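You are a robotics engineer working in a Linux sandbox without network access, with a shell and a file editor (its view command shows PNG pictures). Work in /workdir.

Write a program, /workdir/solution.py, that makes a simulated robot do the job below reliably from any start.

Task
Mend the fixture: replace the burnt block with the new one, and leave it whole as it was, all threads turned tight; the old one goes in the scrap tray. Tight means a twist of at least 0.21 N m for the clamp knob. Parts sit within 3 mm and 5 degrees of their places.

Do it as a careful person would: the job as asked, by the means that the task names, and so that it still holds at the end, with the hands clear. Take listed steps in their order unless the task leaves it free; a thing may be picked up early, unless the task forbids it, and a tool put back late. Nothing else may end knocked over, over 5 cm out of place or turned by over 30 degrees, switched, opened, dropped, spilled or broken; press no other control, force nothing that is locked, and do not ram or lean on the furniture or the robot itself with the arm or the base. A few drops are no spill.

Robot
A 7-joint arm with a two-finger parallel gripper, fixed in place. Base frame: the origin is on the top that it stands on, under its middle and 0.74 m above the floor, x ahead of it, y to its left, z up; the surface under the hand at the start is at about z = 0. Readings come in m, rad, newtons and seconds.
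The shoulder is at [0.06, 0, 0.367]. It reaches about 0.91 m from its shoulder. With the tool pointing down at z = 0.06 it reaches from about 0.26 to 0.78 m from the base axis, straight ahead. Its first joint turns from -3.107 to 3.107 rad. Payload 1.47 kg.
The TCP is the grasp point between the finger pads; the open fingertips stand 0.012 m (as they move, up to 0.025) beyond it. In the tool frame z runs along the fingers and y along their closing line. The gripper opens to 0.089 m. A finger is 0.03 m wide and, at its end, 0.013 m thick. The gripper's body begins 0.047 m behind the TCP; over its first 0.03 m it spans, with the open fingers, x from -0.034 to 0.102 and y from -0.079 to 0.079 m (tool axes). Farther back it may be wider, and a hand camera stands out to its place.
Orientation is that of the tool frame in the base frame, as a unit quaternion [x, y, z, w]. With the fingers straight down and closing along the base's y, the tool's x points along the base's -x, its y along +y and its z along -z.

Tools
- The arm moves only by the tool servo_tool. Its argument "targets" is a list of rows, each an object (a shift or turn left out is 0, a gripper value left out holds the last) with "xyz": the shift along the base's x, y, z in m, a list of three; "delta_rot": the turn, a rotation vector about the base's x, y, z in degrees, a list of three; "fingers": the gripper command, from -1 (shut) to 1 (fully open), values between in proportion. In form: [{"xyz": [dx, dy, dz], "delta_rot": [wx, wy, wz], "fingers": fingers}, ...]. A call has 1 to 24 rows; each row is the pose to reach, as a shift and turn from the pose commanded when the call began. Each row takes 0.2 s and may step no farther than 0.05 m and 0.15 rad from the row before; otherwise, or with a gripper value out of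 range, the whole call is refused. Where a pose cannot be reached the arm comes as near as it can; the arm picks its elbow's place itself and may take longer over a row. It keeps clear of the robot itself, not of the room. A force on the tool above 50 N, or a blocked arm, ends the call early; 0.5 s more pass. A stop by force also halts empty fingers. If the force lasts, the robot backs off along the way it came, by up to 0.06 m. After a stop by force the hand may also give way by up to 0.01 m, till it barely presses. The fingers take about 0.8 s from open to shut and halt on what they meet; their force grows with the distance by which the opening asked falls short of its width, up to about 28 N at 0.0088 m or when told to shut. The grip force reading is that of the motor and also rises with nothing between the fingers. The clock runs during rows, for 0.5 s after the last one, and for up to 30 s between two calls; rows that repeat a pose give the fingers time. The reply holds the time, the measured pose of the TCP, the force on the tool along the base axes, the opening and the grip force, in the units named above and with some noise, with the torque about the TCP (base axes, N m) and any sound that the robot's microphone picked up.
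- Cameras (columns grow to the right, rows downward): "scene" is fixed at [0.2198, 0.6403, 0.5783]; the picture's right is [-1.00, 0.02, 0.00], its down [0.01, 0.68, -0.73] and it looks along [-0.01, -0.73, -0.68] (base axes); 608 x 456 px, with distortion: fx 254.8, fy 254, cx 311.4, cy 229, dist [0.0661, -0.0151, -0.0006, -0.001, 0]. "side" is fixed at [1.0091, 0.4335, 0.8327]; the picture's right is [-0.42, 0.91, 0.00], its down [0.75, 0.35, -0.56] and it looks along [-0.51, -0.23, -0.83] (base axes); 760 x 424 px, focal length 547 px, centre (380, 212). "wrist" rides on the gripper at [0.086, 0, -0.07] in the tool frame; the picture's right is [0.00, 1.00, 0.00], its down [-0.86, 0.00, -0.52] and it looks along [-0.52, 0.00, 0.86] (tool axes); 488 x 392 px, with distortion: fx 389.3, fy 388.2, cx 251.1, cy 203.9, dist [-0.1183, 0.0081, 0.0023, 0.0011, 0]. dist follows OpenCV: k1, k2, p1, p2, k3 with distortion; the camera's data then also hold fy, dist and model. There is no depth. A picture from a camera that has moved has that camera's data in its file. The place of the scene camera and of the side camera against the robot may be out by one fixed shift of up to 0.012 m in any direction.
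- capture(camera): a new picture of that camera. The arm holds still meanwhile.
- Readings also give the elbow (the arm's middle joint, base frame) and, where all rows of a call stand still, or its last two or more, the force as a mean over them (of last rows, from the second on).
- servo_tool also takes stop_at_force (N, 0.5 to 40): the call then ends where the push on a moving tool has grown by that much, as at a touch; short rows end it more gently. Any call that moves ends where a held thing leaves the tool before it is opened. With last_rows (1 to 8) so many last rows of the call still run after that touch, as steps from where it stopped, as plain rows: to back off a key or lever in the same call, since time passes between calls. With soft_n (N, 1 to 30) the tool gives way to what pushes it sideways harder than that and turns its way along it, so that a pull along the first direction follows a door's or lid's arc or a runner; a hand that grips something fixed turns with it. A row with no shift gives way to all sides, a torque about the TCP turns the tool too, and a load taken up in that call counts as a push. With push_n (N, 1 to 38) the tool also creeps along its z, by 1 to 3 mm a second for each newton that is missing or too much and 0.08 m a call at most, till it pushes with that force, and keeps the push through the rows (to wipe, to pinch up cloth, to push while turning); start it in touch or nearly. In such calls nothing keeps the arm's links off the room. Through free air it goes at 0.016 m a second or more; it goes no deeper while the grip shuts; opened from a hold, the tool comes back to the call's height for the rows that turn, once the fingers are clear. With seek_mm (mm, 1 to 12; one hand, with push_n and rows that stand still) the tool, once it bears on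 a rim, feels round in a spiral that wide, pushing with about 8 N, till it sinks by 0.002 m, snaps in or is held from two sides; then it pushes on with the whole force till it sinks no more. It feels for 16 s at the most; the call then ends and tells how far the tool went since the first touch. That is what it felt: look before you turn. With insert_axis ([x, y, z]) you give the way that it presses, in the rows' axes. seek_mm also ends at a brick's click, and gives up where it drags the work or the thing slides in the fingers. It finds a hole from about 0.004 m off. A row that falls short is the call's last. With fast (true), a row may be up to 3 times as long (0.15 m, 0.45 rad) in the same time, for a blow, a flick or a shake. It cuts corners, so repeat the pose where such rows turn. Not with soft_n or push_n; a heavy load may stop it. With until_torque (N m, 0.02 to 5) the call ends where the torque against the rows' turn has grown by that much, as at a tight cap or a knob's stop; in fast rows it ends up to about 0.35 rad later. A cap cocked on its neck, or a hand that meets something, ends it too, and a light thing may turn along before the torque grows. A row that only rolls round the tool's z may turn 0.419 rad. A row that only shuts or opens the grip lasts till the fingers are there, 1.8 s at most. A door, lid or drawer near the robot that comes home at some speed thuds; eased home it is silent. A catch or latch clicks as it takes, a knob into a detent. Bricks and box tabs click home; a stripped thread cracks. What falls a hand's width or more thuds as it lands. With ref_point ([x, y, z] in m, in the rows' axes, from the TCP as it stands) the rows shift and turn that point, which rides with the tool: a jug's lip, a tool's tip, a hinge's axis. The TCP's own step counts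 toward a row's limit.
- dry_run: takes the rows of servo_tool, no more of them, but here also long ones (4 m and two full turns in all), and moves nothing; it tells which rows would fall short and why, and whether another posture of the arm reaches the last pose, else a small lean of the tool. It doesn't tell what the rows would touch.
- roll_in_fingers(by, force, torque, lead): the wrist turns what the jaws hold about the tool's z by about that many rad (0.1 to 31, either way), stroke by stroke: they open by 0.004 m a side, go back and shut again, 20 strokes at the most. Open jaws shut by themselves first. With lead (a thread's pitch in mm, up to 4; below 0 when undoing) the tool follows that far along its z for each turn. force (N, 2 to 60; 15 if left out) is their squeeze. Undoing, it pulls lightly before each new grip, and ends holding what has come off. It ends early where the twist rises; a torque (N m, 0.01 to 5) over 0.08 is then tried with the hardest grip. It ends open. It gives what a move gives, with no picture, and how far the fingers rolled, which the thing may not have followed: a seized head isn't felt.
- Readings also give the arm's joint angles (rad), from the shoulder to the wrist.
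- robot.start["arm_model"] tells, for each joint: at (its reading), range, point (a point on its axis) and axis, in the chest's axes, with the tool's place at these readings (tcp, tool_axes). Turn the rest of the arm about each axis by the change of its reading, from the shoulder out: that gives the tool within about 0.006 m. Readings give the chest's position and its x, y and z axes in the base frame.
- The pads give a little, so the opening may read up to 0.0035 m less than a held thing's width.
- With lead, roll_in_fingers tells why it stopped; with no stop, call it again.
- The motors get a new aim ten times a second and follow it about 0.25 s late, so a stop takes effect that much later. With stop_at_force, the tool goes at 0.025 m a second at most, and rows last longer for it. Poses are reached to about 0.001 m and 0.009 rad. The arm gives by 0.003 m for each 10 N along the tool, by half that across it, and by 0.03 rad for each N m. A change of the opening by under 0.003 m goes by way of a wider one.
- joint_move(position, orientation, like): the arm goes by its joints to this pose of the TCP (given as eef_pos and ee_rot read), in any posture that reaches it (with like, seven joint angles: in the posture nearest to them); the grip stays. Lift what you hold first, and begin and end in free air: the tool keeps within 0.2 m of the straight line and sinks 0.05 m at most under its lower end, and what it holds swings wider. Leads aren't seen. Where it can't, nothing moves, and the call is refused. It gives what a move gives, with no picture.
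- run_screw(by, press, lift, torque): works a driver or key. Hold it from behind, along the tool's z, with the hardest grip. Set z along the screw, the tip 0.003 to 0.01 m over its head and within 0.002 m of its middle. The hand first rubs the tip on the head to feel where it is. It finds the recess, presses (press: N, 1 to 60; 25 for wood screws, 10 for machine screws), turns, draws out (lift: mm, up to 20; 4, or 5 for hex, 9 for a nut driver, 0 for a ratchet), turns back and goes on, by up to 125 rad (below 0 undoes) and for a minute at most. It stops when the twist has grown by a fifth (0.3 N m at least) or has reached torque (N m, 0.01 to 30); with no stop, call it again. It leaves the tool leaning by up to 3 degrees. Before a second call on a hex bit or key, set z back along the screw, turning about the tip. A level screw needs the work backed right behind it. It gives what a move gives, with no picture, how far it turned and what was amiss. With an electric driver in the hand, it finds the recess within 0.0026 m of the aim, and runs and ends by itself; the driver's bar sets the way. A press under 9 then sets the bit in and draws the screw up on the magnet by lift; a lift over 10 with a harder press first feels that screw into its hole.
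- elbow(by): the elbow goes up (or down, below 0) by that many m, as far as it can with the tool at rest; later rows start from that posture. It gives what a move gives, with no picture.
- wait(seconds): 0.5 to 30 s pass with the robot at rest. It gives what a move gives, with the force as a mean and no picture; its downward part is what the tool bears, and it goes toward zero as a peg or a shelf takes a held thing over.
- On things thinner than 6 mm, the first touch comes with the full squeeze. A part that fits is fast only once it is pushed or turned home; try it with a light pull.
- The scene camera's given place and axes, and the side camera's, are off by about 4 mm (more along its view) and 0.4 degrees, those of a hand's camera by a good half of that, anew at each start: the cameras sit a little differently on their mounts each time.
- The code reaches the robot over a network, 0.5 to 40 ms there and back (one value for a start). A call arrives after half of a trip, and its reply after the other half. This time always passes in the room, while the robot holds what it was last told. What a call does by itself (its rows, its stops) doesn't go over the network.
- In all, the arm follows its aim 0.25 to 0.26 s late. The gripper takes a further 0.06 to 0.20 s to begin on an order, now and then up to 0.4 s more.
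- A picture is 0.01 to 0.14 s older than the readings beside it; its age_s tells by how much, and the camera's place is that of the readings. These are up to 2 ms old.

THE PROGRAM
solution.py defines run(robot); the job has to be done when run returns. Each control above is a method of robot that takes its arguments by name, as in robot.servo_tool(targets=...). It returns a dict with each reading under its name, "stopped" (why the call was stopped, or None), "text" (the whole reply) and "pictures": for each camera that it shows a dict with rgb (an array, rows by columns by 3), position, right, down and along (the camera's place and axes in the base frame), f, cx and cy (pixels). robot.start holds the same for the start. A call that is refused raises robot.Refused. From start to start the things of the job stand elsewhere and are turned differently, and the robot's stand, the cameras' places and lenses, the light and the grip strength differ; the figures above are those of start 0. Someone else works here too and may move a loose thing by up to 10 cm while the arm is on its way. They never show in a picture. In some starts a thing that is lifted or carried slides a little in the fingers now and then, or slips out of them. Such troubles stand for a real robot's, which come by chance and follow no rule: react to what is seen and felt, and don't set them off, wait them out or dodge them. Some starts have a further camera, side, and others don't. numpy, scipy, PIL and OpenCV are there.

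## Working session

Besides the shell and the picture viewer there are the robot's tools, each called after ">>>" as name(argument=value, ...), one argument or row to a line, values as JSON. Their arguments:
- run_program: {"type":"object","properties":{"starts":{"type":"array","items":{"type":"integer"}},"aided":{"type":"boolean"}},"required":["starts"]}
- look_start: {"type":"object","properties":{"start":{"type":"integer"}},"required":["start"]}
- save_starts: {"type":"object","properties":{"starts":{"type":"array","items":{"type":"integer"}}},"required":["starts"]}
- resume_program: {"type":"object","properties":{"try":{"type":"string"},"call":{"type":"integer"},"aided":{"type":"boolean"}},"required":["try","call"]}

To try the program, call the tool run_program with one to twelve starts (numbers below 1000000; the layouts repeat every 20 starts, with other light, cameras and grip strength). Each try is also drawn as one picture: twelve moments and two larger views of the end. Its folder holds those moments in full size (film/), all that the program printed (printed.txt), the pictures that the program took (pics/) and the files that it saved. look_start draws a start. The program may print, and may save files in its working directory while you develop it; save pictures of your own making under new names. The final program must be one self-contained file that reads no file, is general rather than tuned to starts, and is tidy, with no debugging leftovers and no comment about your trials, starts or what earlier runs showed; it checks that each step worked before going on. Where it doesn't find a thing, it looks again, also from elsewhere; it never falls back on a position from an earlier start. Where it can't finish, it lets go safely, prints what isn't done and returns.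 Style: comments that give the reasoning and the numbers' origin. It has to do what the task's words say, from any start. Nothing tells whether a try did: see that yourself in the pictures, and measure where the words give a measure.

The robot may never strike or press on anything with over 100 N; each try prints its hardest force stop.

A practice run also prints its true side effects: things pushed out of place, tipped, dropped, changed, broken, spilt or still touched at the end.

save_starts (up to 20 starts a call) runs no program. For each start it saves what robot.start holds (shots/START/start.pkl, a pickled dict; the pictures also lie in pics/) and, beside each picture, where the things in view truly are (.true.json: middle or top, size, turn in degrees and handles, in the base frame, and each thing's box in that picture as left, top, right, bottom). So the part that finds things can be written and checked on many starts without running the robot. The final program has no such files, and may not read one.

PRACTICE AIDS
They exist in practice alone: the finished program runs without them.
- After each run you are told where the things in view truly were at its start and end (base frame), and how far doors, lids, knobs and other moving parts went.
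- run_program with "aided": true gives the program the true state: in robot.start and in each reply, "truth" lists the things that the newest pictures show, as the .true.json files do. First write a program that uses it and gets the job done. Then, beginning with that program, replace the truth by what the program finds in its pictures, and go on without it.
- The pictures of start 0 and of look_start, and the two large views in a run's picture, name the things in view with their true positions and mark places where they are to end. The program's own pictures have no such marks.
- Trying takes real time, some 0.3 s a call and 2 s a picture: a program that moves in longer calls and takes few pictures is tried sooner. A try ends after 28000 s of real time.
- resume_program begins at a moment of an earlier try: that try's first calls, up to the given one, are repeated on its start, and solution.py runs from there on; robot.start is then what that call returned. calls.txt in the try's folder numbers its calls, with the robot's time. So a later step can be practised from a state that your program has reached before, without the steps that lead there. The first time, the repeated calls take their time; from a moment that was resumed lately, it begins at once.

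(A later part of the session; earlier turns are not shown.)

>>> run_program(
  starts=[3203,3209,3112,3113,3114,3115,3116,3117,3118,3119,3205,3207],
)

```text
start 3203: the program ran to its end; ended at 645 s after 258 calls; force stops 0; side effects: none; picture: runs/078_start3203/film.png
truly, at the start (base frame, m): block middle [0.2, 0.378, 0.026], turned 90.0 degrees; block middle [0.316, 0.388, 0.01], turned -76.0 degrees; guide plate middle [0.2, 0.43, 0.036], turned 90.0 degrees; clamp knob middle [0.2, 0.43, 0.057], turned 90.0 degrees; burnt block middle [0.2, 0.482, 0.026], turned 90.0 degrees; scrap top [0.21, 0.735, 0.004], turned 89.0 degrees; exchange stand middle [0.146, 0.219, 0.005], turned 81.0 degrees
truly, at the end (base frame, m): block middle [0.2, 0.378, 0.026], turned 90.0 degrees; block middle [0.2, 0.482, 0.026], turned -90.0 degrees; guide plate middle [0.201, 0.429, 0.036], turned 90.0 degrees; clamp knob middle [0.2, 0.43, 0.057], turned -22.0 degrees; burnt block middle [0.21, 0.735, 0.014], turned 88.0 degrees; scrap top [0.21, 0.735, 0.004], turned 89.0 degrees; exchange stand middle [0.146, 0.219, 0.005], turned 81.0 degrees; fixture leaflet middle [-0.144, 0.486, 0.133], turned 93.0 degrees
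done: find the fixture, the new block and the tray
done: take the knob off
done: take the plate off
done: scrap the burnt block
done: fit the new block
done: check the other block
done: put the plate on
done: put the knob on and tighten it
The fixture is mended; the knob took 0.36 N m.

start 3209: the program ran to its end; ended at 707 s after 282 calls; force stops 0; side effects: none; picture: runs/078_start3209/film.png
truly, at the start (base frame, m): block middle [0.2, 0.378, 0.026], turned 90.0 degrees; block middle [0.336, 0.221, 0.01], turned 113.0 degrees; guide plate middle [0.2, 0.43, 0.036], turned 90.0 degrees; clamp knob middle [0.2, 0.43, 0.057], turned 90.0 degrees; burnt block middle [0.2, 0.482, 0.026], turned 90.0 degrees; scrap top [0.232, 0.679, 0.004], turned 120.0 degrees; fixture leaflet middle [-0.034, 0.546, 0.133], turned 96.0 degrees; exchange stand middle [0.069, 0.196, 0.005], turned 66.0 degrees; scrap tray middle [0.232, 0.679, 0.014], turned 120.0 degrees
truly, at the end (base frame, m): block middle [0.2, 0.378, 0.026], turned 90.0 degrees; block middle [0.201, 0.482, 0.026], turned 90.0 degrees; guide plate middle [0.2, 0.429, 0.036], turned 89.0 degrees; clamp knob middle [0.2, 0.43, 0.057], turned 5.0 degrees; burnt block middle [0.23, 0.679, 0.014], turned 120.0 degrees; scrap top [0.232, 0.679, 0.004], turned 120.0 degrees; fixture leaflet middle [-0.034, 0.546, 0.133], turned 96.0 degrees; scrap tray middle [0.232, 0.679, 0.014], turned 120.0 degrees
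done: find the fixture, the new block and the tray
done: take the knob off
done: take the plate off
done: scrap the burnt block
done: fit the new block
done: check the other block
done: put the plate on
done: put the knob on and tighten it
The fixture is mended; the knob took 0.37 N m.

start 3112: the program ran to its end; ended at 661 s after 263 calls; force stops 0; side effects: none; picture: runs/078_start3112/film.png
truly, at the start (base frame, m): block middle [0.409, 0.126, 0.026], turned 45.0 degrees; block middle [0.384, 0.238, 0.01], turned -157.0 degrees; guide plate middle [0.445, 0.163, 0.036], turned 45.0 degrees; clamp knob middle [0.445, 0.163, 0.057], turned 45.0 degrees; burnt block middle [0.482, 0.199, 0.026], turned 45.0 degrees; scrap top [0.652, 0.392, 0.004], turned 47.0 degrees; fixture leaflet middle [0.325, 0.441, 0.133], turned 48.0 degrees; exchange stand middle [0.227, 0.135, 0.005], turned 47.0 degrees
truly, at the end (base frame, m): block middle [0.408, 0.126, 0.026], turned 45.0 degrees; block middle [0.482, 0.199, 0.026], turned -135.0 degrees; guide plate middle [0.445, 0.162, 0.036], turned 44.0 degrees; clamp knob middle [0.445, 0.163, 0.057], turned -44.0 degrees; burnt block middle [0.654, 0.391, 0.014], turned 46.0 degrees; scrap top [0.652, 0.392, 0.004], turned 47.0 degrees; fixture leaflet middle [0.325, 0.441, 0.133], turned 48.0 degrees; exchange stand middle [0.227, 0.135, 0.005], turned 47.0 degrees
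done: find the fixture, the new block and the tray
done: take the knob off
done: take the plate off
done: scrap the burnt block
done: fit the new block
done: check the other block
done: put the plate on
done: put the knob on and tighten it
The fixture is mended; the knob took 0.38 N m.

start 3113: the program ran to its end; ended at 735 s after 272 calls; force stops 0; side effects: none; picture: runs/078_start3113/film.png
truly, at the start (base frame, m): block middle [0.522, 0.25, 0.026], turned -180.0 degrees; block middle [0.694, 0.338, 0.01], turned 112.0 degrees; guide plate middle [0.47, 0.25, 0.036], turned -180.0 degrees; clamp knob middle [0.47, 0.25, 0.057], turned -180.0 degrees; burnt block middle [0.418, 0.25, 0.026], turned -180.0 degrees; scrap top [0.183, 0.269, 0.004], turned 170.0 degrees; scrap tray middle [0.183, 0.269, 0.014], turned 170.0 degrees
truly, at the end (base frame, m): block middle [0.522, 0.25, 0.026], turned 180.0 degrees; block middle [0.418, 0.25, 0.026], turned 0.0 degrees; guide plate middle [0.469, 0.249, 0.036], turned 180.0 degrees; clamp knob middle [0.47, 0.25, 0.057], turned 99.0 degrees; burnt block middle [0.182, 0.274, 0.014], turned -98.0 degrees; scrap top [0.183, 0.269, 0.004], turned 170.0 degrees; exchange stand middle [0.658, 0.217, 0.005], turned -168.0 degrees; fixture leaflet middle [0.472, -0.068, 0.133], turned 176.0 degrees
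done: find the fixture, the new block and the tray
done: take the knob off
done: take the plate off
done: scrap the burnt block
done: fit the new block
done: check the other block
done: put the plate on
done: put the knob on and tighten it
The fixture is mended; the knob took 0.38 N m.

start 3114: the program ran to its end; ended at 717 s after 297 calls; force stops 0; side effects: none; picture: runs/078_start3114/film.png
truly, at the start (base frame, m): block middle [0.25, -0.572, 0.026], turned 90.0 degrees; block middle [0.259, -0.728, 0.01], turned 26.0 degrees; guide plate middle [0.25, -0.52, 0.036], turned 90.0 degrees; clamp knob middle [0.25, -0.52, 0.057], turned 90.0 degrees; burnt block middle [0.25, -0.468, 0.026], turned 90.0 degrees; scrap top [0.274, -0.263, 0.004], turned 74.0 degrees; scrap tray middle [0.274, -0.263, 0.014], turned 74.0 degrees
truly, at the end (base frame, m): block middle [0.25, -0.572, 0.026], turned 90.0 degrees; block middle [0.25, -0.468, 0.026], turned 90.0 degrees; guide plate middle [0.25, -0.52, 0.036], turned 89.0 degrees; clamp knob middle [0.25, -0.52, 0.057], turned -6.0 degrees; burnt block middle [0.275, -0.262, 0.014], turned 74.0 degrees; scrap top [0.274, -0.263, 0.004], turned 74.0 degrees; exchange stand middle [0.138, -0.636, 0.005], turned 82.0 degrees; fixture leaflet middle [-0.076, -0.503, 0.133], turned 79.0 degrees; scrap tray middle [0.274, -0.263, 0.014], turned 74.0 degrees
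done: find the fixture, the new block and the tray
done: take the knob off
done: take the plate off
done: scrap the burnt block
done: fit the new block
done: check the other block
done: put the plate on
done: put the knob on and tighten it
The fixture is mended; the knob took 0.37 N m.

start 3115: the program ran to its end; ended at 686 s after 251 calls; force stops 0; side effects: none; picture: runs/078_start3115/film.png
truly, at the start (base frame, m): block middle [0.409, 0.197, 0.026], turned 45.0 degrees; block middle [0.505, 0.058, 0.01], turned 44.0 degrees; guide plate middle [0.445, 0.233, 0.036], turned 45.0 degrees; clamp knob middle [0.445, 0.233, 0.057], turned 45.0 degrees; burnt block middle [0.482, 0.27, 0.026], turned 45.0 degrees; scrap top [0.653, 0.365, 0.004], turned 19.0 degrees; fixture leaflet middle [0.326, 0.505, 0.133], turned 45.0 degrees; scrap tray middle [0.653, 0.365, 0.014], turned 19.0 degrees; exchange stand middle [0.187, 0.206, 0.005], turned 48.0 degrees
truly, at the end (base frame, m): block middle [0.409, 0.197, 0.026], turned 45.0 degrees; block middle [0.482, 0.271, 0.026], turned 45.0 degrees; guide plate middle [0.445, 0.234, 0.036], turned 45.0 degrees; clamp knob middle [0.445, 0.233, 0.057], turned -42.0 degrees; burnt block middle [0.652, 0.367, 0.014], turned 19.0 degrees; scrap top [0.653, 0.365, 0.004], turned 19.0 degrees; fixture leaflet middle [0.326, 0.505, 0.133], turned 45.0 degrees; scrap tray middle [0.653, 0.365, 0.014], turned 19.0 degrees; exchange stand middle [0.187, 0.206, 0.005], turned 48.0 degrees
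done: find the fixture, the new block and the tray
done: take the knob off
done: take the plate off
done: scrap the burnt block
done: fit the new block
done: check the other block
done: put the plate on
done: put the knob on and tighten it
The fixture is mended; the knob took 0.37 N m.

start 3116: the program ran to its end; ended at 659 s after 251 calls; force stops 0; side effects: none; picture: runs/078_start3116/film.png
truly, at the start (base frame, m): block middle [0.428, -0.25, 0.026], turned 0.0 degrees; block middle [0.297, -0.206, 0.01], turned -3.0 degrees; guide plate middle [0.48, -0.25, 0.036], turned 0.0 degrees; clamp knob middle [0.48, -0.25, 0.057], turned 0.0 degrees; burnt block middle [0.532, -0.25, 0.026], turned 0.0 degrees; scrap top [0.685, -0.294, 0.004], turned -1.0 degrees; exchange stand middle [0.195, -0.237, 0.005], turned -32.0 degrees
truly, at the end (base frame, m): block middle [0.428, -0.25, 0.026], turned 0.0 degrees; block middle [0.532, -0.25, 0.026], turned 0.0 degrees; guide plate middle [0.479, -0.25, 0.036], turned -1.0 degrees; clamp knob middle [0.48, -0.25, 0.057], turned -97.0 degrees; burnt block middle [0.683, -0.294, 0.014], turned -1.0 degrees; scrap top [0.685, -0.294, 0.004], turned -1.0 degrees; scrap tray middle [0.685, -0.294, 0.014], turned -1.0 degrees
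done: find the fixture, the new block and the tray
done: take the knob off
done: take the plate off
done: scrap the burnt block
done: fit the new block
done: check the other block
done: put the plate on
done: put the knob on and tighten it
The fixture is mended; the knob took 0.36 N m.

start 3117: the program ran to its end; ended at 727 s after 315 calls; force stops 0; side effects: none; picture: runs/078_start3117/film.png
truly, at the start (base frame, m): block middle [0.25, -0.572, 0.026], turned 90.0 degrees; block middle [0.197, -0.681, 0.01], turned 81.0 degrees; guide plate middle [0.25, -0.52, 0.036], turned 90.0 degrees; clamp knob middle [0.25, -0.52, 0.057], turned 90.0 degrees; burnt block middle [0.25, -0.468, 0.026], turned 90.0 degrees; scrap top [0.292, -0.233, 0.004], turned 95.0 degrees; fixture leaflet middle [-0.058, -0.556, 0.133], turned 73.0 degrees
truly, at the end (base frame, m): block middle [0.25, -0.572, 0.026], turned 90.0 degrees; block middle [0.25, -0.468, 0.026], turned 90.0 degrees; guide plate middle [0.249, -0.519, 0.036], turned 90.0 degrees; clamp knob middle [0.25, -0.52, 0.057], turned -25.0 degrees; burnt block middle [0.291, -0.235, 0.014], turned 94.0 degrees; scrap top [0.292, -0.233, 0.004], turned 95.0 degrees; fixture leaflet middle [-0.058, -0.556, 0.133], turned 73.0 degrees; exchange stand middle [0.266, -0.775, 0.005], turned 85.0 degrees
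done: find the fixture, the new block and the tray
done: take the knob off
done: take the plate off
done: scrap the burnt block
done: fit the new block
done: check the other block
the guide plate is no longer as it was; trying again
done: put the plate on
done: put the knob on and tighten it
The fixture is mended; the knob took 0.36 N m.

start 3118: the program ran to its end; ended at 719 s after 315 calls; force stops 0; side effects: none; picture: runs/078_start3118/film.png
truly, at the start (base frame, m): block middle [0.572, 0.25, 0.026], turned -180.0 degrees; block middle [0.483, 0.143, 0.01], turned -111.0 degrees; guide plate middle [0.52, 0.25, 0.036], turned -180.0 degrees; clamp knob middle [0.52, 0.25, 0.057], turned -180.0 degrees; burnt block middle [0.468, 0.25, 0.026], turned -180.0 degrees; scrap top [0.332, 0.209, 0.004], turned -168.0 degrees; fixture leaflet middle [0.518, -0.012, 0.133], turned 179.0 degrees
truly, at the end (base frame, m): block middle [0.572, 0.25, 0.026], turned 180.0 degrees; block middle [0.468, 0.25, 0.026], turned 180.0 degrees; guide plate middle [0.519, 0.249, 0.036], turned 180.0 degrees; clamp knob middle [0.52, 0.25, 0.057], turned 78.0 degrees; burnt block middle [0.331, 0.208, 0.014], turned -168.0 degrees; scrap top [0.332, 0.209, 0.004], turned -168.0 degrees; fixture leaflet middle [0.518, -0.012, 0.133], turned 179.0 degrees; scrap tray middle [0.332, 0.209, 0.014], turned -168.0 degrees; exchange stand middle [0.731, 0.266, 0.005], turned 151.0 degrees
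done: find the fixture, the new block and the tray
done: take the knob off
done: take the plate off
done: scrap the burnt block
done: fit the new block
done: check the other block
done: put the plate on
done: put the knob on and tighten it
The fixture is mended; the knob took 0.37 N m.

start 3119: the program ran to its end; ended at 721 s after 298 calls; force stops 0; side effects: none; picture: runs/078_start3119/film.png
truly, at the start (base frame, m): block middle [0.378, 0.1, 0.026], turned 0.0 degrees; block middle [0.197, 0.269, 0.01], turned 161.0 degrees; guide plate middle [0.43, 0.1, 0.036], turned 0.0 degrees; clamp knob middle [0.43, 0.1, 0.057], turned 0.0 degrees; burnt block middle [0.482, 0.1, 0.026], turned 0.0 degrees; scrap top [0.712, 0.132, 0.004], turned -16.0 degrees; fixture leaflet middle [0.485, 0.362, 0.133], turned -8.0 degrees; exchange stand middle [0.213, 0.115, 0.005], turned -2.0 degrees
truly, at the end (base frame, m): block middle [0.378, 0.1, 0.026], turned 0.0 degrees; block middle [0.482, 0.1, 0.026], turned 180.0 degrees; guide plate middle [0.429, 0.1, 0.036], turned 0.0 degrees; clamp knob middle [0.43, 0.1, 0.057], turned -87.0 degrees; burnt block middle [0.711, 0.134, 0.014], turned -16.0 degrees; scrap top [0.712, 0.132, 0.004], turned -16.0 degrees; fixture leaflet middle [0.485, 0.362, 0.133], turned -8.0 degrees; exchange stand middle [0.213, 0.115, 0.005], turned -2.0 degrees
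done: find the fixture, the new block and the tray
done: take the knob off
done: take the plate off
done: scrap the burnt block
done: fit the new block
done: check the other block
done: put the plate on
done: put the knob on and tighten it
The fixture is mended; the knob took 0.36 N m.

start 3205: the program ran to its end; ended at 750 s after 308 calls; force stops 0; side effects: none; picture: runs/078_start3205/film.png
truly, at the start (base frame, m): block middle [0.2, -0.522, 0.026], turned 90.0 degrees; block middle [0.215, -0.662, 0.01], turned -8.0 degrees; guide plate middle [0.2, -0.47, 0.036], turned 90.0 degrees; clamp knob middle [0.2, -0.47, 0.057], turned 90.0 degrees; burnt block middle [0.2, -0.418, 0.026], turned 90.0 degrees; scrap top [0.1, -0.209, 0.004], turned 55.0 degrees; scrap tray middle [0.1, -0.209, 0.014], turned 55.0 degrees; fixture leaflet middle [-0.04, -0.586, 0.133], turned 87.0 degrees
truly, at the end (base frame, m): block middle [0.2, -0.522, 0.026], turned 90.0 degrees; block middle [0.2, -0.418, 0.026], turned -90.0 degrees; guide plate middle [0.2, -0.47, 0.036], turned 89.0 degrees; clamp knob middle [0.2, -0.47, 0.057], turned -3.0 degrees; burnt block middle [0.101, -0.209, 0.014], turned 56.0 degrees; scrap top [0.1, -0.209, 0.004], turned 55.0 degrees; fixture leaflet middle [-0.04, -0.586, 0.133], turned 87.0 degrees
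done: find the fixture, the new block and the tray
done: take the knob off
done: take the plate off
done: scrap the burnt block
the new block is no longer as it was; trying again
done: fit the new block
done: check the other block
the guide plate has slipped out of the fingers; trying again
done: put the plate on
done: put the knob on and tighten it
The fixture is mended; the knob took 0.36 N m.

start 3207: the program ran to its end; ended at 739 s after 299 calls; force stops 0; side effects: none; picture: runs/078_start3207/film.png
truly, at the start (base frame, m): block middle [0.25, -0.572, 0.026], turned 90.0 degrees; block middle [0.2, -0.7, 0.01], turned 27.0 degrees; guide plate middle [0.25, -0.52, 0.036], turned 90.0 degrees; clamp knob middle [0.25, -0.52, 0.057], turned 90.0 degrees; burnt block middle [0.25, -0.468, 0.026], turned 90.0 degrees; scrap top [0.262, -0.324, 0.004], turned 101.0 degrees; scrap tray middle [0.262, -0.324, 0.014], turned 101.0 degrees
truly, at the end (base frame, m): block middle [0.25, -0.572, 0.026], turned 90.0 degrees; block middle [0.25, -0.468, 0.026], turned -90.0 degrees; guide plate middle [0.249, -0.519, 0.036], turned 90.0 degrees; clamp knob middle [0.25, -0.52, 0.057], turned -7.0 degrees; burnt block middle [0.263, -0.326, 0.014], turned 101.0 degrees; scrap top [0.262, -0.324, 0.004], turned 101.0 degrees; scrap tray middle [0.262, -0.324, 0.014], turned 101.0 degrees; exchange stand middle [0.317, -0.705, 0.005], turned 63.0 degrees; fixture leaflet middle [-0.068, -0.465, 0.133], turned 80.0 degrees
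done: find the fixture, the new block and the tray
done: take the knob off
done: take the plate off
done: scrap the burnt block
done: fit the new block
done: check the other block
done: put the plate on
done: put the knob on and tighten it
The fixture is mended; the knob took 0.36 N m.
```

>>> run_program(
  starts=[3300,3301,3302,3304,3306,3308,3310,3311,3323,3329,3334,3337],
)

```text
start 3300: the program ran to its end; ended at 797 s after 303 calls; force stops 0; side effects: none; picture: runs/079_start3300/film.png
truly, at the start (base frame, m): block middle [0.572, 0.15, 0.026], turned -180.0 degrees; block middle [0.756, 0.249, 0.01], turned -113.0 degrees; guide plate middle [0.52, 0.15, 0.036], turned -180.0 degrees; clamp knob middle [0.52, 0.15, 0.057], turned -180.0 degrees; burnt block middle [0.468, 0.15, 0.026], turned -180.0 degrees; scrap top [0.251, 0.218, 0.004], turned -174.0 degrees; scrap tray middle [0.251, 0.218, 0.014], turned -174.0 degrees
truly, at the end (base frame, m): block middle [0.572, 0.15, 0.026], turned 180.0 degrees; block middle [0.468, 0.15, 0.026], turned 180.0 degrees; guide plate middle [0.521, 0.15, 0.036], turned 179.0 degrees; clamp knob middle [0.52, 0.15, 0.057], turned 56.0 degrees; burnt block middle [0.251, 0.218, 0.014], turned -173.0 degrees; scrap top [0.251, 0.218, 0.004], turned -174.0 degrees; fixture leaflet middle [0.517, -0.14, 0.133], turned 171.0 degrees; exchange stand middle [0.738, 0.086, 0.005], turned -160.0 degrees
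done: find the fixture, the new block and the tray
done: take the knob off
done: take the plate off
the burnt block has slipped out of the fingers; trying again
done: scrap the burnt block
done: fit the new block
done: check the other block
done: put the plate on
done: put the knob on and tighten it
The fixture is mended; the knob took 0.36 N m.

start 3301: the program ran to its end; ended at 674 s after 257 calls; force stops 0; side effects: none; picture: runs/079_start3301/film.png
truly, at the start (base frame, m): block middle [0.25, 0.428, 0.026], turned 90.0 degrees; block middle [0.278, 0.273, 0.013], turned 7.0 degrees; guide plate middle [0.25, 0.48, 0.036], turned 90.0 degrees; clamp knob middle [0.25, 0.48, 0.057], turned 90.0 degrees; burnt block middle [0.25, 0.532, 0.026], turned 90.0 degrees; scrap top [0.24, 0.752, 0.004], turned 103.0 degrees; fixture leaflet middle [-0.019, 0.557, 0.133], turned 99.0 degrees; scrap tray middle [0.24, 0.752, 0.014], turned 103.0 degrees
truly, at the end (base frame, m): block middle [0.25, 0.428, 0.026], turned 90.0 degrees; block middle [0.25, 0.532, 0.026], turned 90.0 degrees; guide plate middle [0.25, 0.48, 0.036], turned 89.0 degrees; clamp knob middle [0.25, 0.48, 0.057], turned -6.0 degrees; burnt block middle [0.238, 0.759, 0.014], turned 102.0 degrees; scrap top [0.24, 0.752, 0.004], turned 103.0 degrees; fixture leaflet middle [-0.019, 0.557, 0.133], turned 99.0 degrees; exchange stand middle [0.339, 0.253, 0.005], turned 90.0 degrees
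done: find the fixture, the new block and the tray
done: take the knob off
done: take the plate off
done: scrap the burnt block
done: fit the new block
done: check the other block
done: put the plate on
done: put the knob on and tighten it
The fixture is mended; the knob took 0.36 N m.

start 3302: the program ran to its end; ended at 676 s after 263 calls; force stops 0; side effects: none; picture: runs/079_start3302/film.png
truly, at the start (base frame, m): block middle [0.572, 0.25, 0.026], turned -180.0 degrees; block middle [0.537, 0.164, 0.01], turned 9.0 degrees; guide plate middle [0.52, 0.25, 0.036], turned -180.0 degrees; clamp knob middle [0.52, 0.25, 0.057], turned -180.0 degrees; burnt block middle [0.468, 0.25, 0.026], turned -180.0 degrees; scrap top [0.297, 0.347, 0.004], turned -159.0 degrees; fixture leaflet middle [0.598, -0.009, 0.133], turned 172.0 degrees
truly, at the end (base frame, m): block middle [0.572, 0.25, 0.026], turned 180.0 degrees; block middle [0.468, 0.25, 0.026], turned -1.0 degrees; guide plate middle [0.52, 0.25, 0.036], turned 179.0 degrees; clamp knob middle [0.52, 0.25, 0.057], turned 89.0 degrees; burnt block middle [0.293, 0.347, 0.014], turned -159.0 degrees; scrap top [0.297, 0.347, 0.004], turned -159.0 degrees; fixture leaflet middle [0.598, -0.009, 0.133], turned 172.0 degrees; exchange stand middle [0.732, 0.196, 0.005], turned 147.0 degrees; scrap tray middle [0.297, 0.347, 0.014], turned -159.0 degrees
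done: find the fixture, the new block and the tray
done: take the knob off
done: take the plate off
done: scrap the burnt block
done: fit the new block
done: check the other block
done: put the plate on
done: put the knob on and tighten it
The fixture is mended; the knob took 0.36 N m.

start 3304: the program ran to its end; ended at 865 s after 349 calls; force stops 0; side effects: none; picture: runs/079_start3304/film.png
truly, at the start (base frame, m): block middle [0.25, 0.428, 0.026], turned 90.0 degrees; block middle [0.277, 0.143, 0.01], turned -31.0 degrees; guide plate middle [0.25, 0.48, 0.036], turned 90.0 degrees; clamp knob middle [0.25, 0.48, 0.057], turned 90.0 degrees; burnt block middle [0.25, 0.532, 0.026], turned 90.0 degrees; scrap top [0.245, 0.716, 0.004], turned 82.0 degrees; fixture leaflet middle [-0.05, 0.426, 0.133], turned 109.0 degrees; exchange stand middle [0.176, 0.301, 0.005], turned 110.0 degrees
truly, at the end (base frame, m): block middle [0.25, 0.428, 0.026], turned 90.0 degrees; block middle [0.25, 0.532, 0.026], turned -90.0 degrees; guide plate middle [0.25, 0.479, 0.036], turned 89.0 degrees; clamp knob middle [0.25, 0.48, 0.057], turned -20.0 degrees; burnt block middle [0.245, 0.716, 0.014], turned 80.0 degrees; scrap top [0.245, 0.716, 0.004], turned 82.0 degrees; fixture leaflet middle [-0.05, 0.426, 0.133], turned 109.0 degrees; exchange stand middle [0.176, 0.301, 0.005], turned 110.0 degrees; scrap tray middle [0.245, 0.716, 0.014], turned 82.0 degrees
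done: find the fixture, the new block and the tray
done: take the knob off
the guide plate has slipped out of the fingers; trying again
the guide plate has slipped out of the fingers; trying again
done: take the plate off
done: scrap the burnt block
the new block has slipped out of the fingers; trying again
done: fit the new block
done: check the other block
done: put the plate on
done: put the knob on and tighten it
The fixture is mended; the knob took 0.38 N m.

start 3306: the program ran to its end; ended at 724 s after 289 calls; force stops 0; side effects: none; picture: runs/079_start3306/film.png
truly, at the start (base frame, m): block middle [0.522, 0.2, 0.026], turned -180.0 degrees; block middle [0.74, -0.007, 0.01], turned -166.0 degrees; guide plate middle [0.47, 0.2, 0.036], turned -180.0 degrees; clamp knob middle [0.47, 0.2, 0.057], turned -180.0 degrees; burnt block middle [0.418, 0.2, 0.026], turned -180.0 degrees; scrap top [0.279, 0.227, 0.004], turned -177.0 degrees; fixture leaflet middle [0.442, -0.022, 0.133], turned 176.0 degrees; scrap tray middle [0.279, 0.227, 0.014], turned -177.0 degrees
truly, at the end (base frame, m): block middle [0.522, 0.2, 0.026], turned 180.0 degrees; block middle [0.418, 0.2, 0.026], turned 180.0 degrees; guide plate middle [0.471, 0.2, 0.036], turned 179.0 degrees; clamp knob middle [0.47, 0.2, 0.057], turned 74.0 degrees; burnt block middle [0.279, 0.229, 0.014], turned -177.0 degrees; scrap top [0.279, 0.227, 0.004], turned -177.0 degrees; fixture leaflet middle [0.442, -0.022, 0.133], turned 176.0 degrees; scrap tray middle [0.279, 0.227, 0.014], turned -177.0 degrees; exchange stand middle [0.732, 0.228, 0.005], turned 176.0 degrees
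done: find the fixture, the new block and the tray
done: take the knob off
done: take the plate off
done: scrap the burnt block
done: fit the new block
done: check the other block
done: put the plate on
done: put the knob on and tighten it
The fixture is mended; the knob took 0.36 N m.

start 3308: the program ran to its end; ended at 696 s after 267 calls; force stops 0; side effects: none; picture: runs/079_start3308/film.png
truly, at the start (base frame, m): block middle [0.428, -0.25, 0.026], turned 0.0 degrees; block middle [0.239, -0.3, 0.014], turned 94.0 degrees; guide plate middle [0.48, -0.25, 0.036], turned 0.0 degrees; clamp knob middle [0.48, -0.25, 0.057], turned 0.0 degrees; burnt block middle [0.532, -0.25, 0.026], turned 0.0 degrees; scrap top [0.708, -0.207, 0.004], turned 16.0 degrees; exchange stand middle [0.29, -0.313, 0.005], turned 8.0 degrees
truly, at the end (base frame, m): block middle [0.428, -0.25, 0.026], turned 0.0 degrees; block middle [0.532, -0.25, 0.026], turned 180.0 degrees; guide plate middle [0.48, -0.25, 0.036], turned -1.0 degrees; clamp knob middle [0.48, -0.25, 0.057], turned -71.0 degrees; burnt block middle [0.709, -0.208, 0.014], turned 16.0 degrees; scrap top [0.708, -0.207, 0.004], turned 16.0 degrees; exchange stand middle [0.29, -0.313, 0.005], turned 8.0 degrees; scrap tray middle [0.708, -0.207, 0.014], turned 16.0 degrees; fixture leaflet middle [0.608, 0.074, 0.133], turned -11.0 degrees
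done: find the fixture, the new block and the tray
done: take the knob off
done: take the plate off
done: scrap the burnt block
done: fit the new block
done: check the other block
done: put the plate on
done: put the knob on and tighten it
The fixture is mended; the knob took 0.37 N m.

start 3310: the program ran to its end; ended at 672 s after 254 calls; force stops 0; side effects: none; picture: runs/079_start3310/film.png
truly, at the start (base frame, m): block middle [0.409, 0.197, 0.026], turned 45.0 degrees; block middle [0.282, 0.056, 0.01], turned -119.0 degrees; guide plate middle [0.445, 0.233, 0.036], turned 45.0 degrees; clamp knob middle [0.445, 0.233, 0.057], turned 45.0 degrees; burnt block middle [0.482, 0.27, 0.026], turned 45.0 degrees; scrap top [0.67, 0.339, 0.004], turned 72.0 degrees; fixture leaflet middle [0.351, 0.521, 0.133], turned 63.0 degrees; scrap tray middle [0.67, 0.339, 0.014], turned 72.0 degrees; exchange stand middle [0.2, 0.144, 0.005], turned 22.0 degrees
truly, at the end (base frame, m): block middle [0.409, 0.196, 0.026], turned 45.0 degrees; block middle [0.482, 0.27, 0.026], turned -135.0 degrees; guide plate middle [0.446, 0.232, 0.036], turned 45.0 degrees; clamp knob middle [0.445, 0.233, 0.057], turned -39.0 degrees; burnt block middle [0.671, 0.339, 0.014], turned 73.0 degrees; scrap top [0.67, 0.339, 0.004], turned 72.0 degrees; fixture leaflet middle [0.351, 0.521, 0.133], turned 63.0 degrees; scrap tray middle [0.67, 0.339, 0.014], turned 72.0 degrees; exchange stand middle [0.2, 0.144, 0.005], turned 22.0 degrees
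done: find the fixture, the new block and the tray
done: take the knob off
done: take the plate off
done: scrap the burnt block
done: fit the new block
done: check the other block
done: put the plate on
done: put the knob on and tighten it
The fixture is mended; the knob took 0.36 N m.

start 3311: the program ran to its end; ended at 688 s after 251 calls; force stops 0; side effects: none; picture: runs/079_start3311/film.png
truly, at the start (base frame, m): block middle [0.472, 0.25, 0.026], turned -180.0 degrees; block middle [0.667, 0.131, 0.01], turned 39.0 degrees; guide plate middle [0.42, 0.25, 0.036], turned -180.0 degrees; clamp knob middle [0.42, 0.25, 0.057], turned -180.0 degrees; burnt block middle [0.368, 0.25, 0.026], turned -180.0 degrees; scrap top [0.16, 0.29, 0.004], turned 160.0 degrees; fixture leaflet middle [0.449, -0.062, 0.133], turned -171.0 degrees; exchange stand middle [0.585, 0.132, 0.005], turned -177.0 degrees; scrap tray middle [0.16, 0.29, 0.014], turned 160.0 degrees
truly, at the end (base frame, m): block middle [0.472, 0.25, 0.026], turned 180.0 degrees; block middle [0.368, 0.25, 0.026], turned 0.0 degrees; guide plate middle [0.419, 0.249, 0.036], turned 180.0 degrees; clamp knob middle [0.42, 0.25, 0.057], turned 105.0 degrees; burnt block middle [0.16, 0.291, 0.014], turned -110.0 degrees; scrap top [0.16, 0.29, 0.004], turned 160.0 degrees; fixture leaflet middle [0.449, -0.062, 0.133], turned -171.0 degrees; exchange stand middle [0.585, 0.132, 0.005], turned -177.0 degrees; scrap tray middle [0.16, 0.29, 0.014], turned 160.0 degrees
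done: find the fixture, the new block and the tray
done: take the knob off
done: take the plate off
done: scrap the burnt block
done: fit the new block
done: check the other block
the guide plate is no longer as it was; trying again
done: put the plate on
done: put the knob on and tighten it
The fixture is mended; the knob took 0.36 N m.

start 3323: the program ran to its end; ended at 676 s after 259 calls; force stops 0; side effects: none; picture: runs/079_start3323/film.png
truly, at the start (base frame, m): block middle [0.2, 0.378, 0.026], turned 90.0 degrees; block middle [0.316, 0.388, 0.01], turned -76.0 degrees; guide plate middle [0.2, 0.43, 0.036], turned 90.0 degrees; clamp knob middle [0.2, 0.43, 0.057], turned 90.0 degrees; burnt block middle [0.2, 0.482, 0.026], turned 90.0 degrees; scrap top [0.21, 0.735, 0.004], turned 89.0 degrees; fixture leaflet middle [-0.144, 0.486, 0.133], turned 93.0 degrees; exchange stand middle [0.146, 0.219, 0.005], turned 81.0 degrees
truly, at the end (base frame, m): block middle [0.2, 0.378, 0.026], turned 90.0 degrees; block middle [0.2, 0.482, 0.026], turned -91.0 degrees; guide plate middle [0.2, 0.429, 0.036], turned 89.0 degrees; clamp knob middle [0.2, 0.43, 0.057], turned 5.0 degrees; burnt block middle [0.209, 0.734, 0.014], turned 87.0 degrees; scrap top [0.21, 0.735, 0.004], turned 89.0 degrees; exchange stand middle [0.146, 0.219, 0.005], turned 81.0 degrees; fixture leaflet middle [-0.144, 0.486, 0.133], turned 93.0 degrees
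done: find the fixture, the new block and the tray
done: take the knob off
done: take the plate off
done: scrap the burnt block
done: fit the new block
done: check the other block
done: put the plate on
done: put the knob on and tighten it
The fixture is mended; the knob took 0.36 N m.

start 3329: the program ran to its end; ended at 693 s after 277 calls; force stops 0; side effects: none; picture: runs/079_start3329/film.png
truly, at the start (base frame, m): block middle [0.2, 0.378, 0.026], turned 90.0 degrees; block middle [0.336, 0.221, 0.01], turned 113.0 degrees; guide plate middle [0.2, 0.43, 0.036], turned 90.0 degrees; clamp knob middle [0.2, 0.43, 0.057], turned 90.0 degrees; burnt block middle [0.2, 0.482, 0.026], turned 90.0 degrees; scrap top [0.232, 0.679, 0.004], turned 120.0 degrees; fixture leaflet middle [-0.034, 0.546, 0.133], turned 96.0 degrees; exchange stand middle [0.069, 0.196, 0.005], turned 66.0 degrees; scrap tray middle [0.232, 0.679, 0.014], turned 120.0 degrees
truly, at the end (base frame, m): block middle [0.2, 0.378, 0.026], turned 90.0 degrees; block middle [0.2, 0.482, 0.026], turned 90.0 degrees; guide plate middle [0.2, 0.429, 0.036], turned 90.0 degrees; clamp knob middle [0.2, 0.43, 0.057], turned 1.0 degrees; burnt block middle [0.231, 0.678, 0.014], turned 120.0 degrees; scrap top [0.232, 0.679, 0.004], turned 120.0 degrees; fixture leaflet middle [-0.034, 0.546, 0.133], turned 96.0 degrees; scrap tray middle [0.232, 0.679, 0.014], turned 120.0 degrees
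done: find the fixture, the new block and the tray
done: take the knob off
done: take the plate off
done: scrap the burnt block
done: fit the new block
done: check the other block
done: put the plate on
done: put the knob on and tighten it
The fixture is mended; the knob took 0.36 N m.

start 3334: the program ran to its end; ended at 716 s after 288 calls; force stops 0; side effects: none; picture: runs/079_start3334/film.png
truly, at the start (base frame, m): block middle [0.25, -0.572, 0.026], turned 90.0 degrees; block middle [0.259, -0.728, 0.01], turned 26.0 degrees; guide plate middle [0.25, -0.52, 0.036], turned 90.0 degrees; clamp knob middle [0.25, -0.52, 0.057], turned 90.0 degrees; burnt block middle [0.25, -0.468, 0.026], turned 90.0 degrees; scrap top [0.274, -0.263, 0.004], turned 74.0 degrees; scrap tray middle [0.274, -0.263, 0.014], turned 74.0 degrees
truly, at the end (base frame, m): block middle [0.25, -0.572, 0.026], turned 90.0 degrees; block middle [0.25, -0.468, 0.026], turned 90.0 degrees; guide plate middle [0.25, -0.521, 0.036], turned 89.0 degrees; clamp knob middle [0.25, -0.52, 0.057], turned -26.0 degrees; burnt block middle [0.274, -0.264, 0.014], turned 74.0 degrees; scrap top [0.274, -0.263, 0.004], turned 74.0 degrees; exchange stand middle [0.138, -0.636, 0.005], turned 82.0 degrees; fixture leaflet middle [-0.076, -0.503, 0.133], turned 79.0 degrees; scrap tray middle [0.274, -0.263, 0.014], turned 74.0 degrees
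done: find the fixture, the new block and the tray
done: take the knob off
done: take the plate off
done: scrap the burnt block
done: fit the new block
done: check the other block
done: put the plate on
done: put the knob on and tighten it
The fixture is mended; the knob took 0.37 N m.

start 3337: the program ran to its end; ended at 687 s after 276 calls; force stops 0; side effects: none; picture: runs/079_start3337/film.png
truly, at the start (base frame, m): block middle [0.25, -0.572, 0.026], turned 90.0 degrees; block middle [0.197, -0.681, 0.01], turned 81.0 degrees; guide plate middle [0.25, -0.52, 0.036], turned 90.0 degrees; clamp knob middle [0.25, -0.52, 0.057], turned 90.0 degrees; burnt block middle [0.25, -0.468, 0.026], turned 90.0 degrees; scrap top [0.292, -0.233, 0.004], turned 95.0 degrees; scrap tray middle [0.292, -0.233, 0.014], turned 95.0 degrees; fixture leaflet middle [-0.058, -0.556, 0.133], turned 73.0 degrees
truly, at the end (base frame, m): block middle [0.25, -0.572, 0.026], turned 90.0 degrees; block middle [0.25, -0.468, 0.026], turned 90.0 degrees; guide plate middle [0.25, -0.52, 0.036], turned 89.0 degrees; clamp knob middle [0.25, -0.52, 0.057], turned -4.0 degrees; burnt block middle [0.29, -0.233, 0.014], turned 95.0 degrees; scrap top [0.292, -0.233, 0.004], turned 95.0 degrees; fixture leaflet middle [-0.058, -0.556, 0.133], turned 73.0 degrees; exchange stand middle [0.266, -0.775, 0.005], turned 85.0 degrees
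done: find the fixture, the new block and the tray
done: take the knob off
done: take the plate off
done: scrap the burnt block
done: fit the new block
done: check the other block
done: put the plate on
done: put the knob on and tighten it
The fixture is mended; the knob took 0.37 N m.
```

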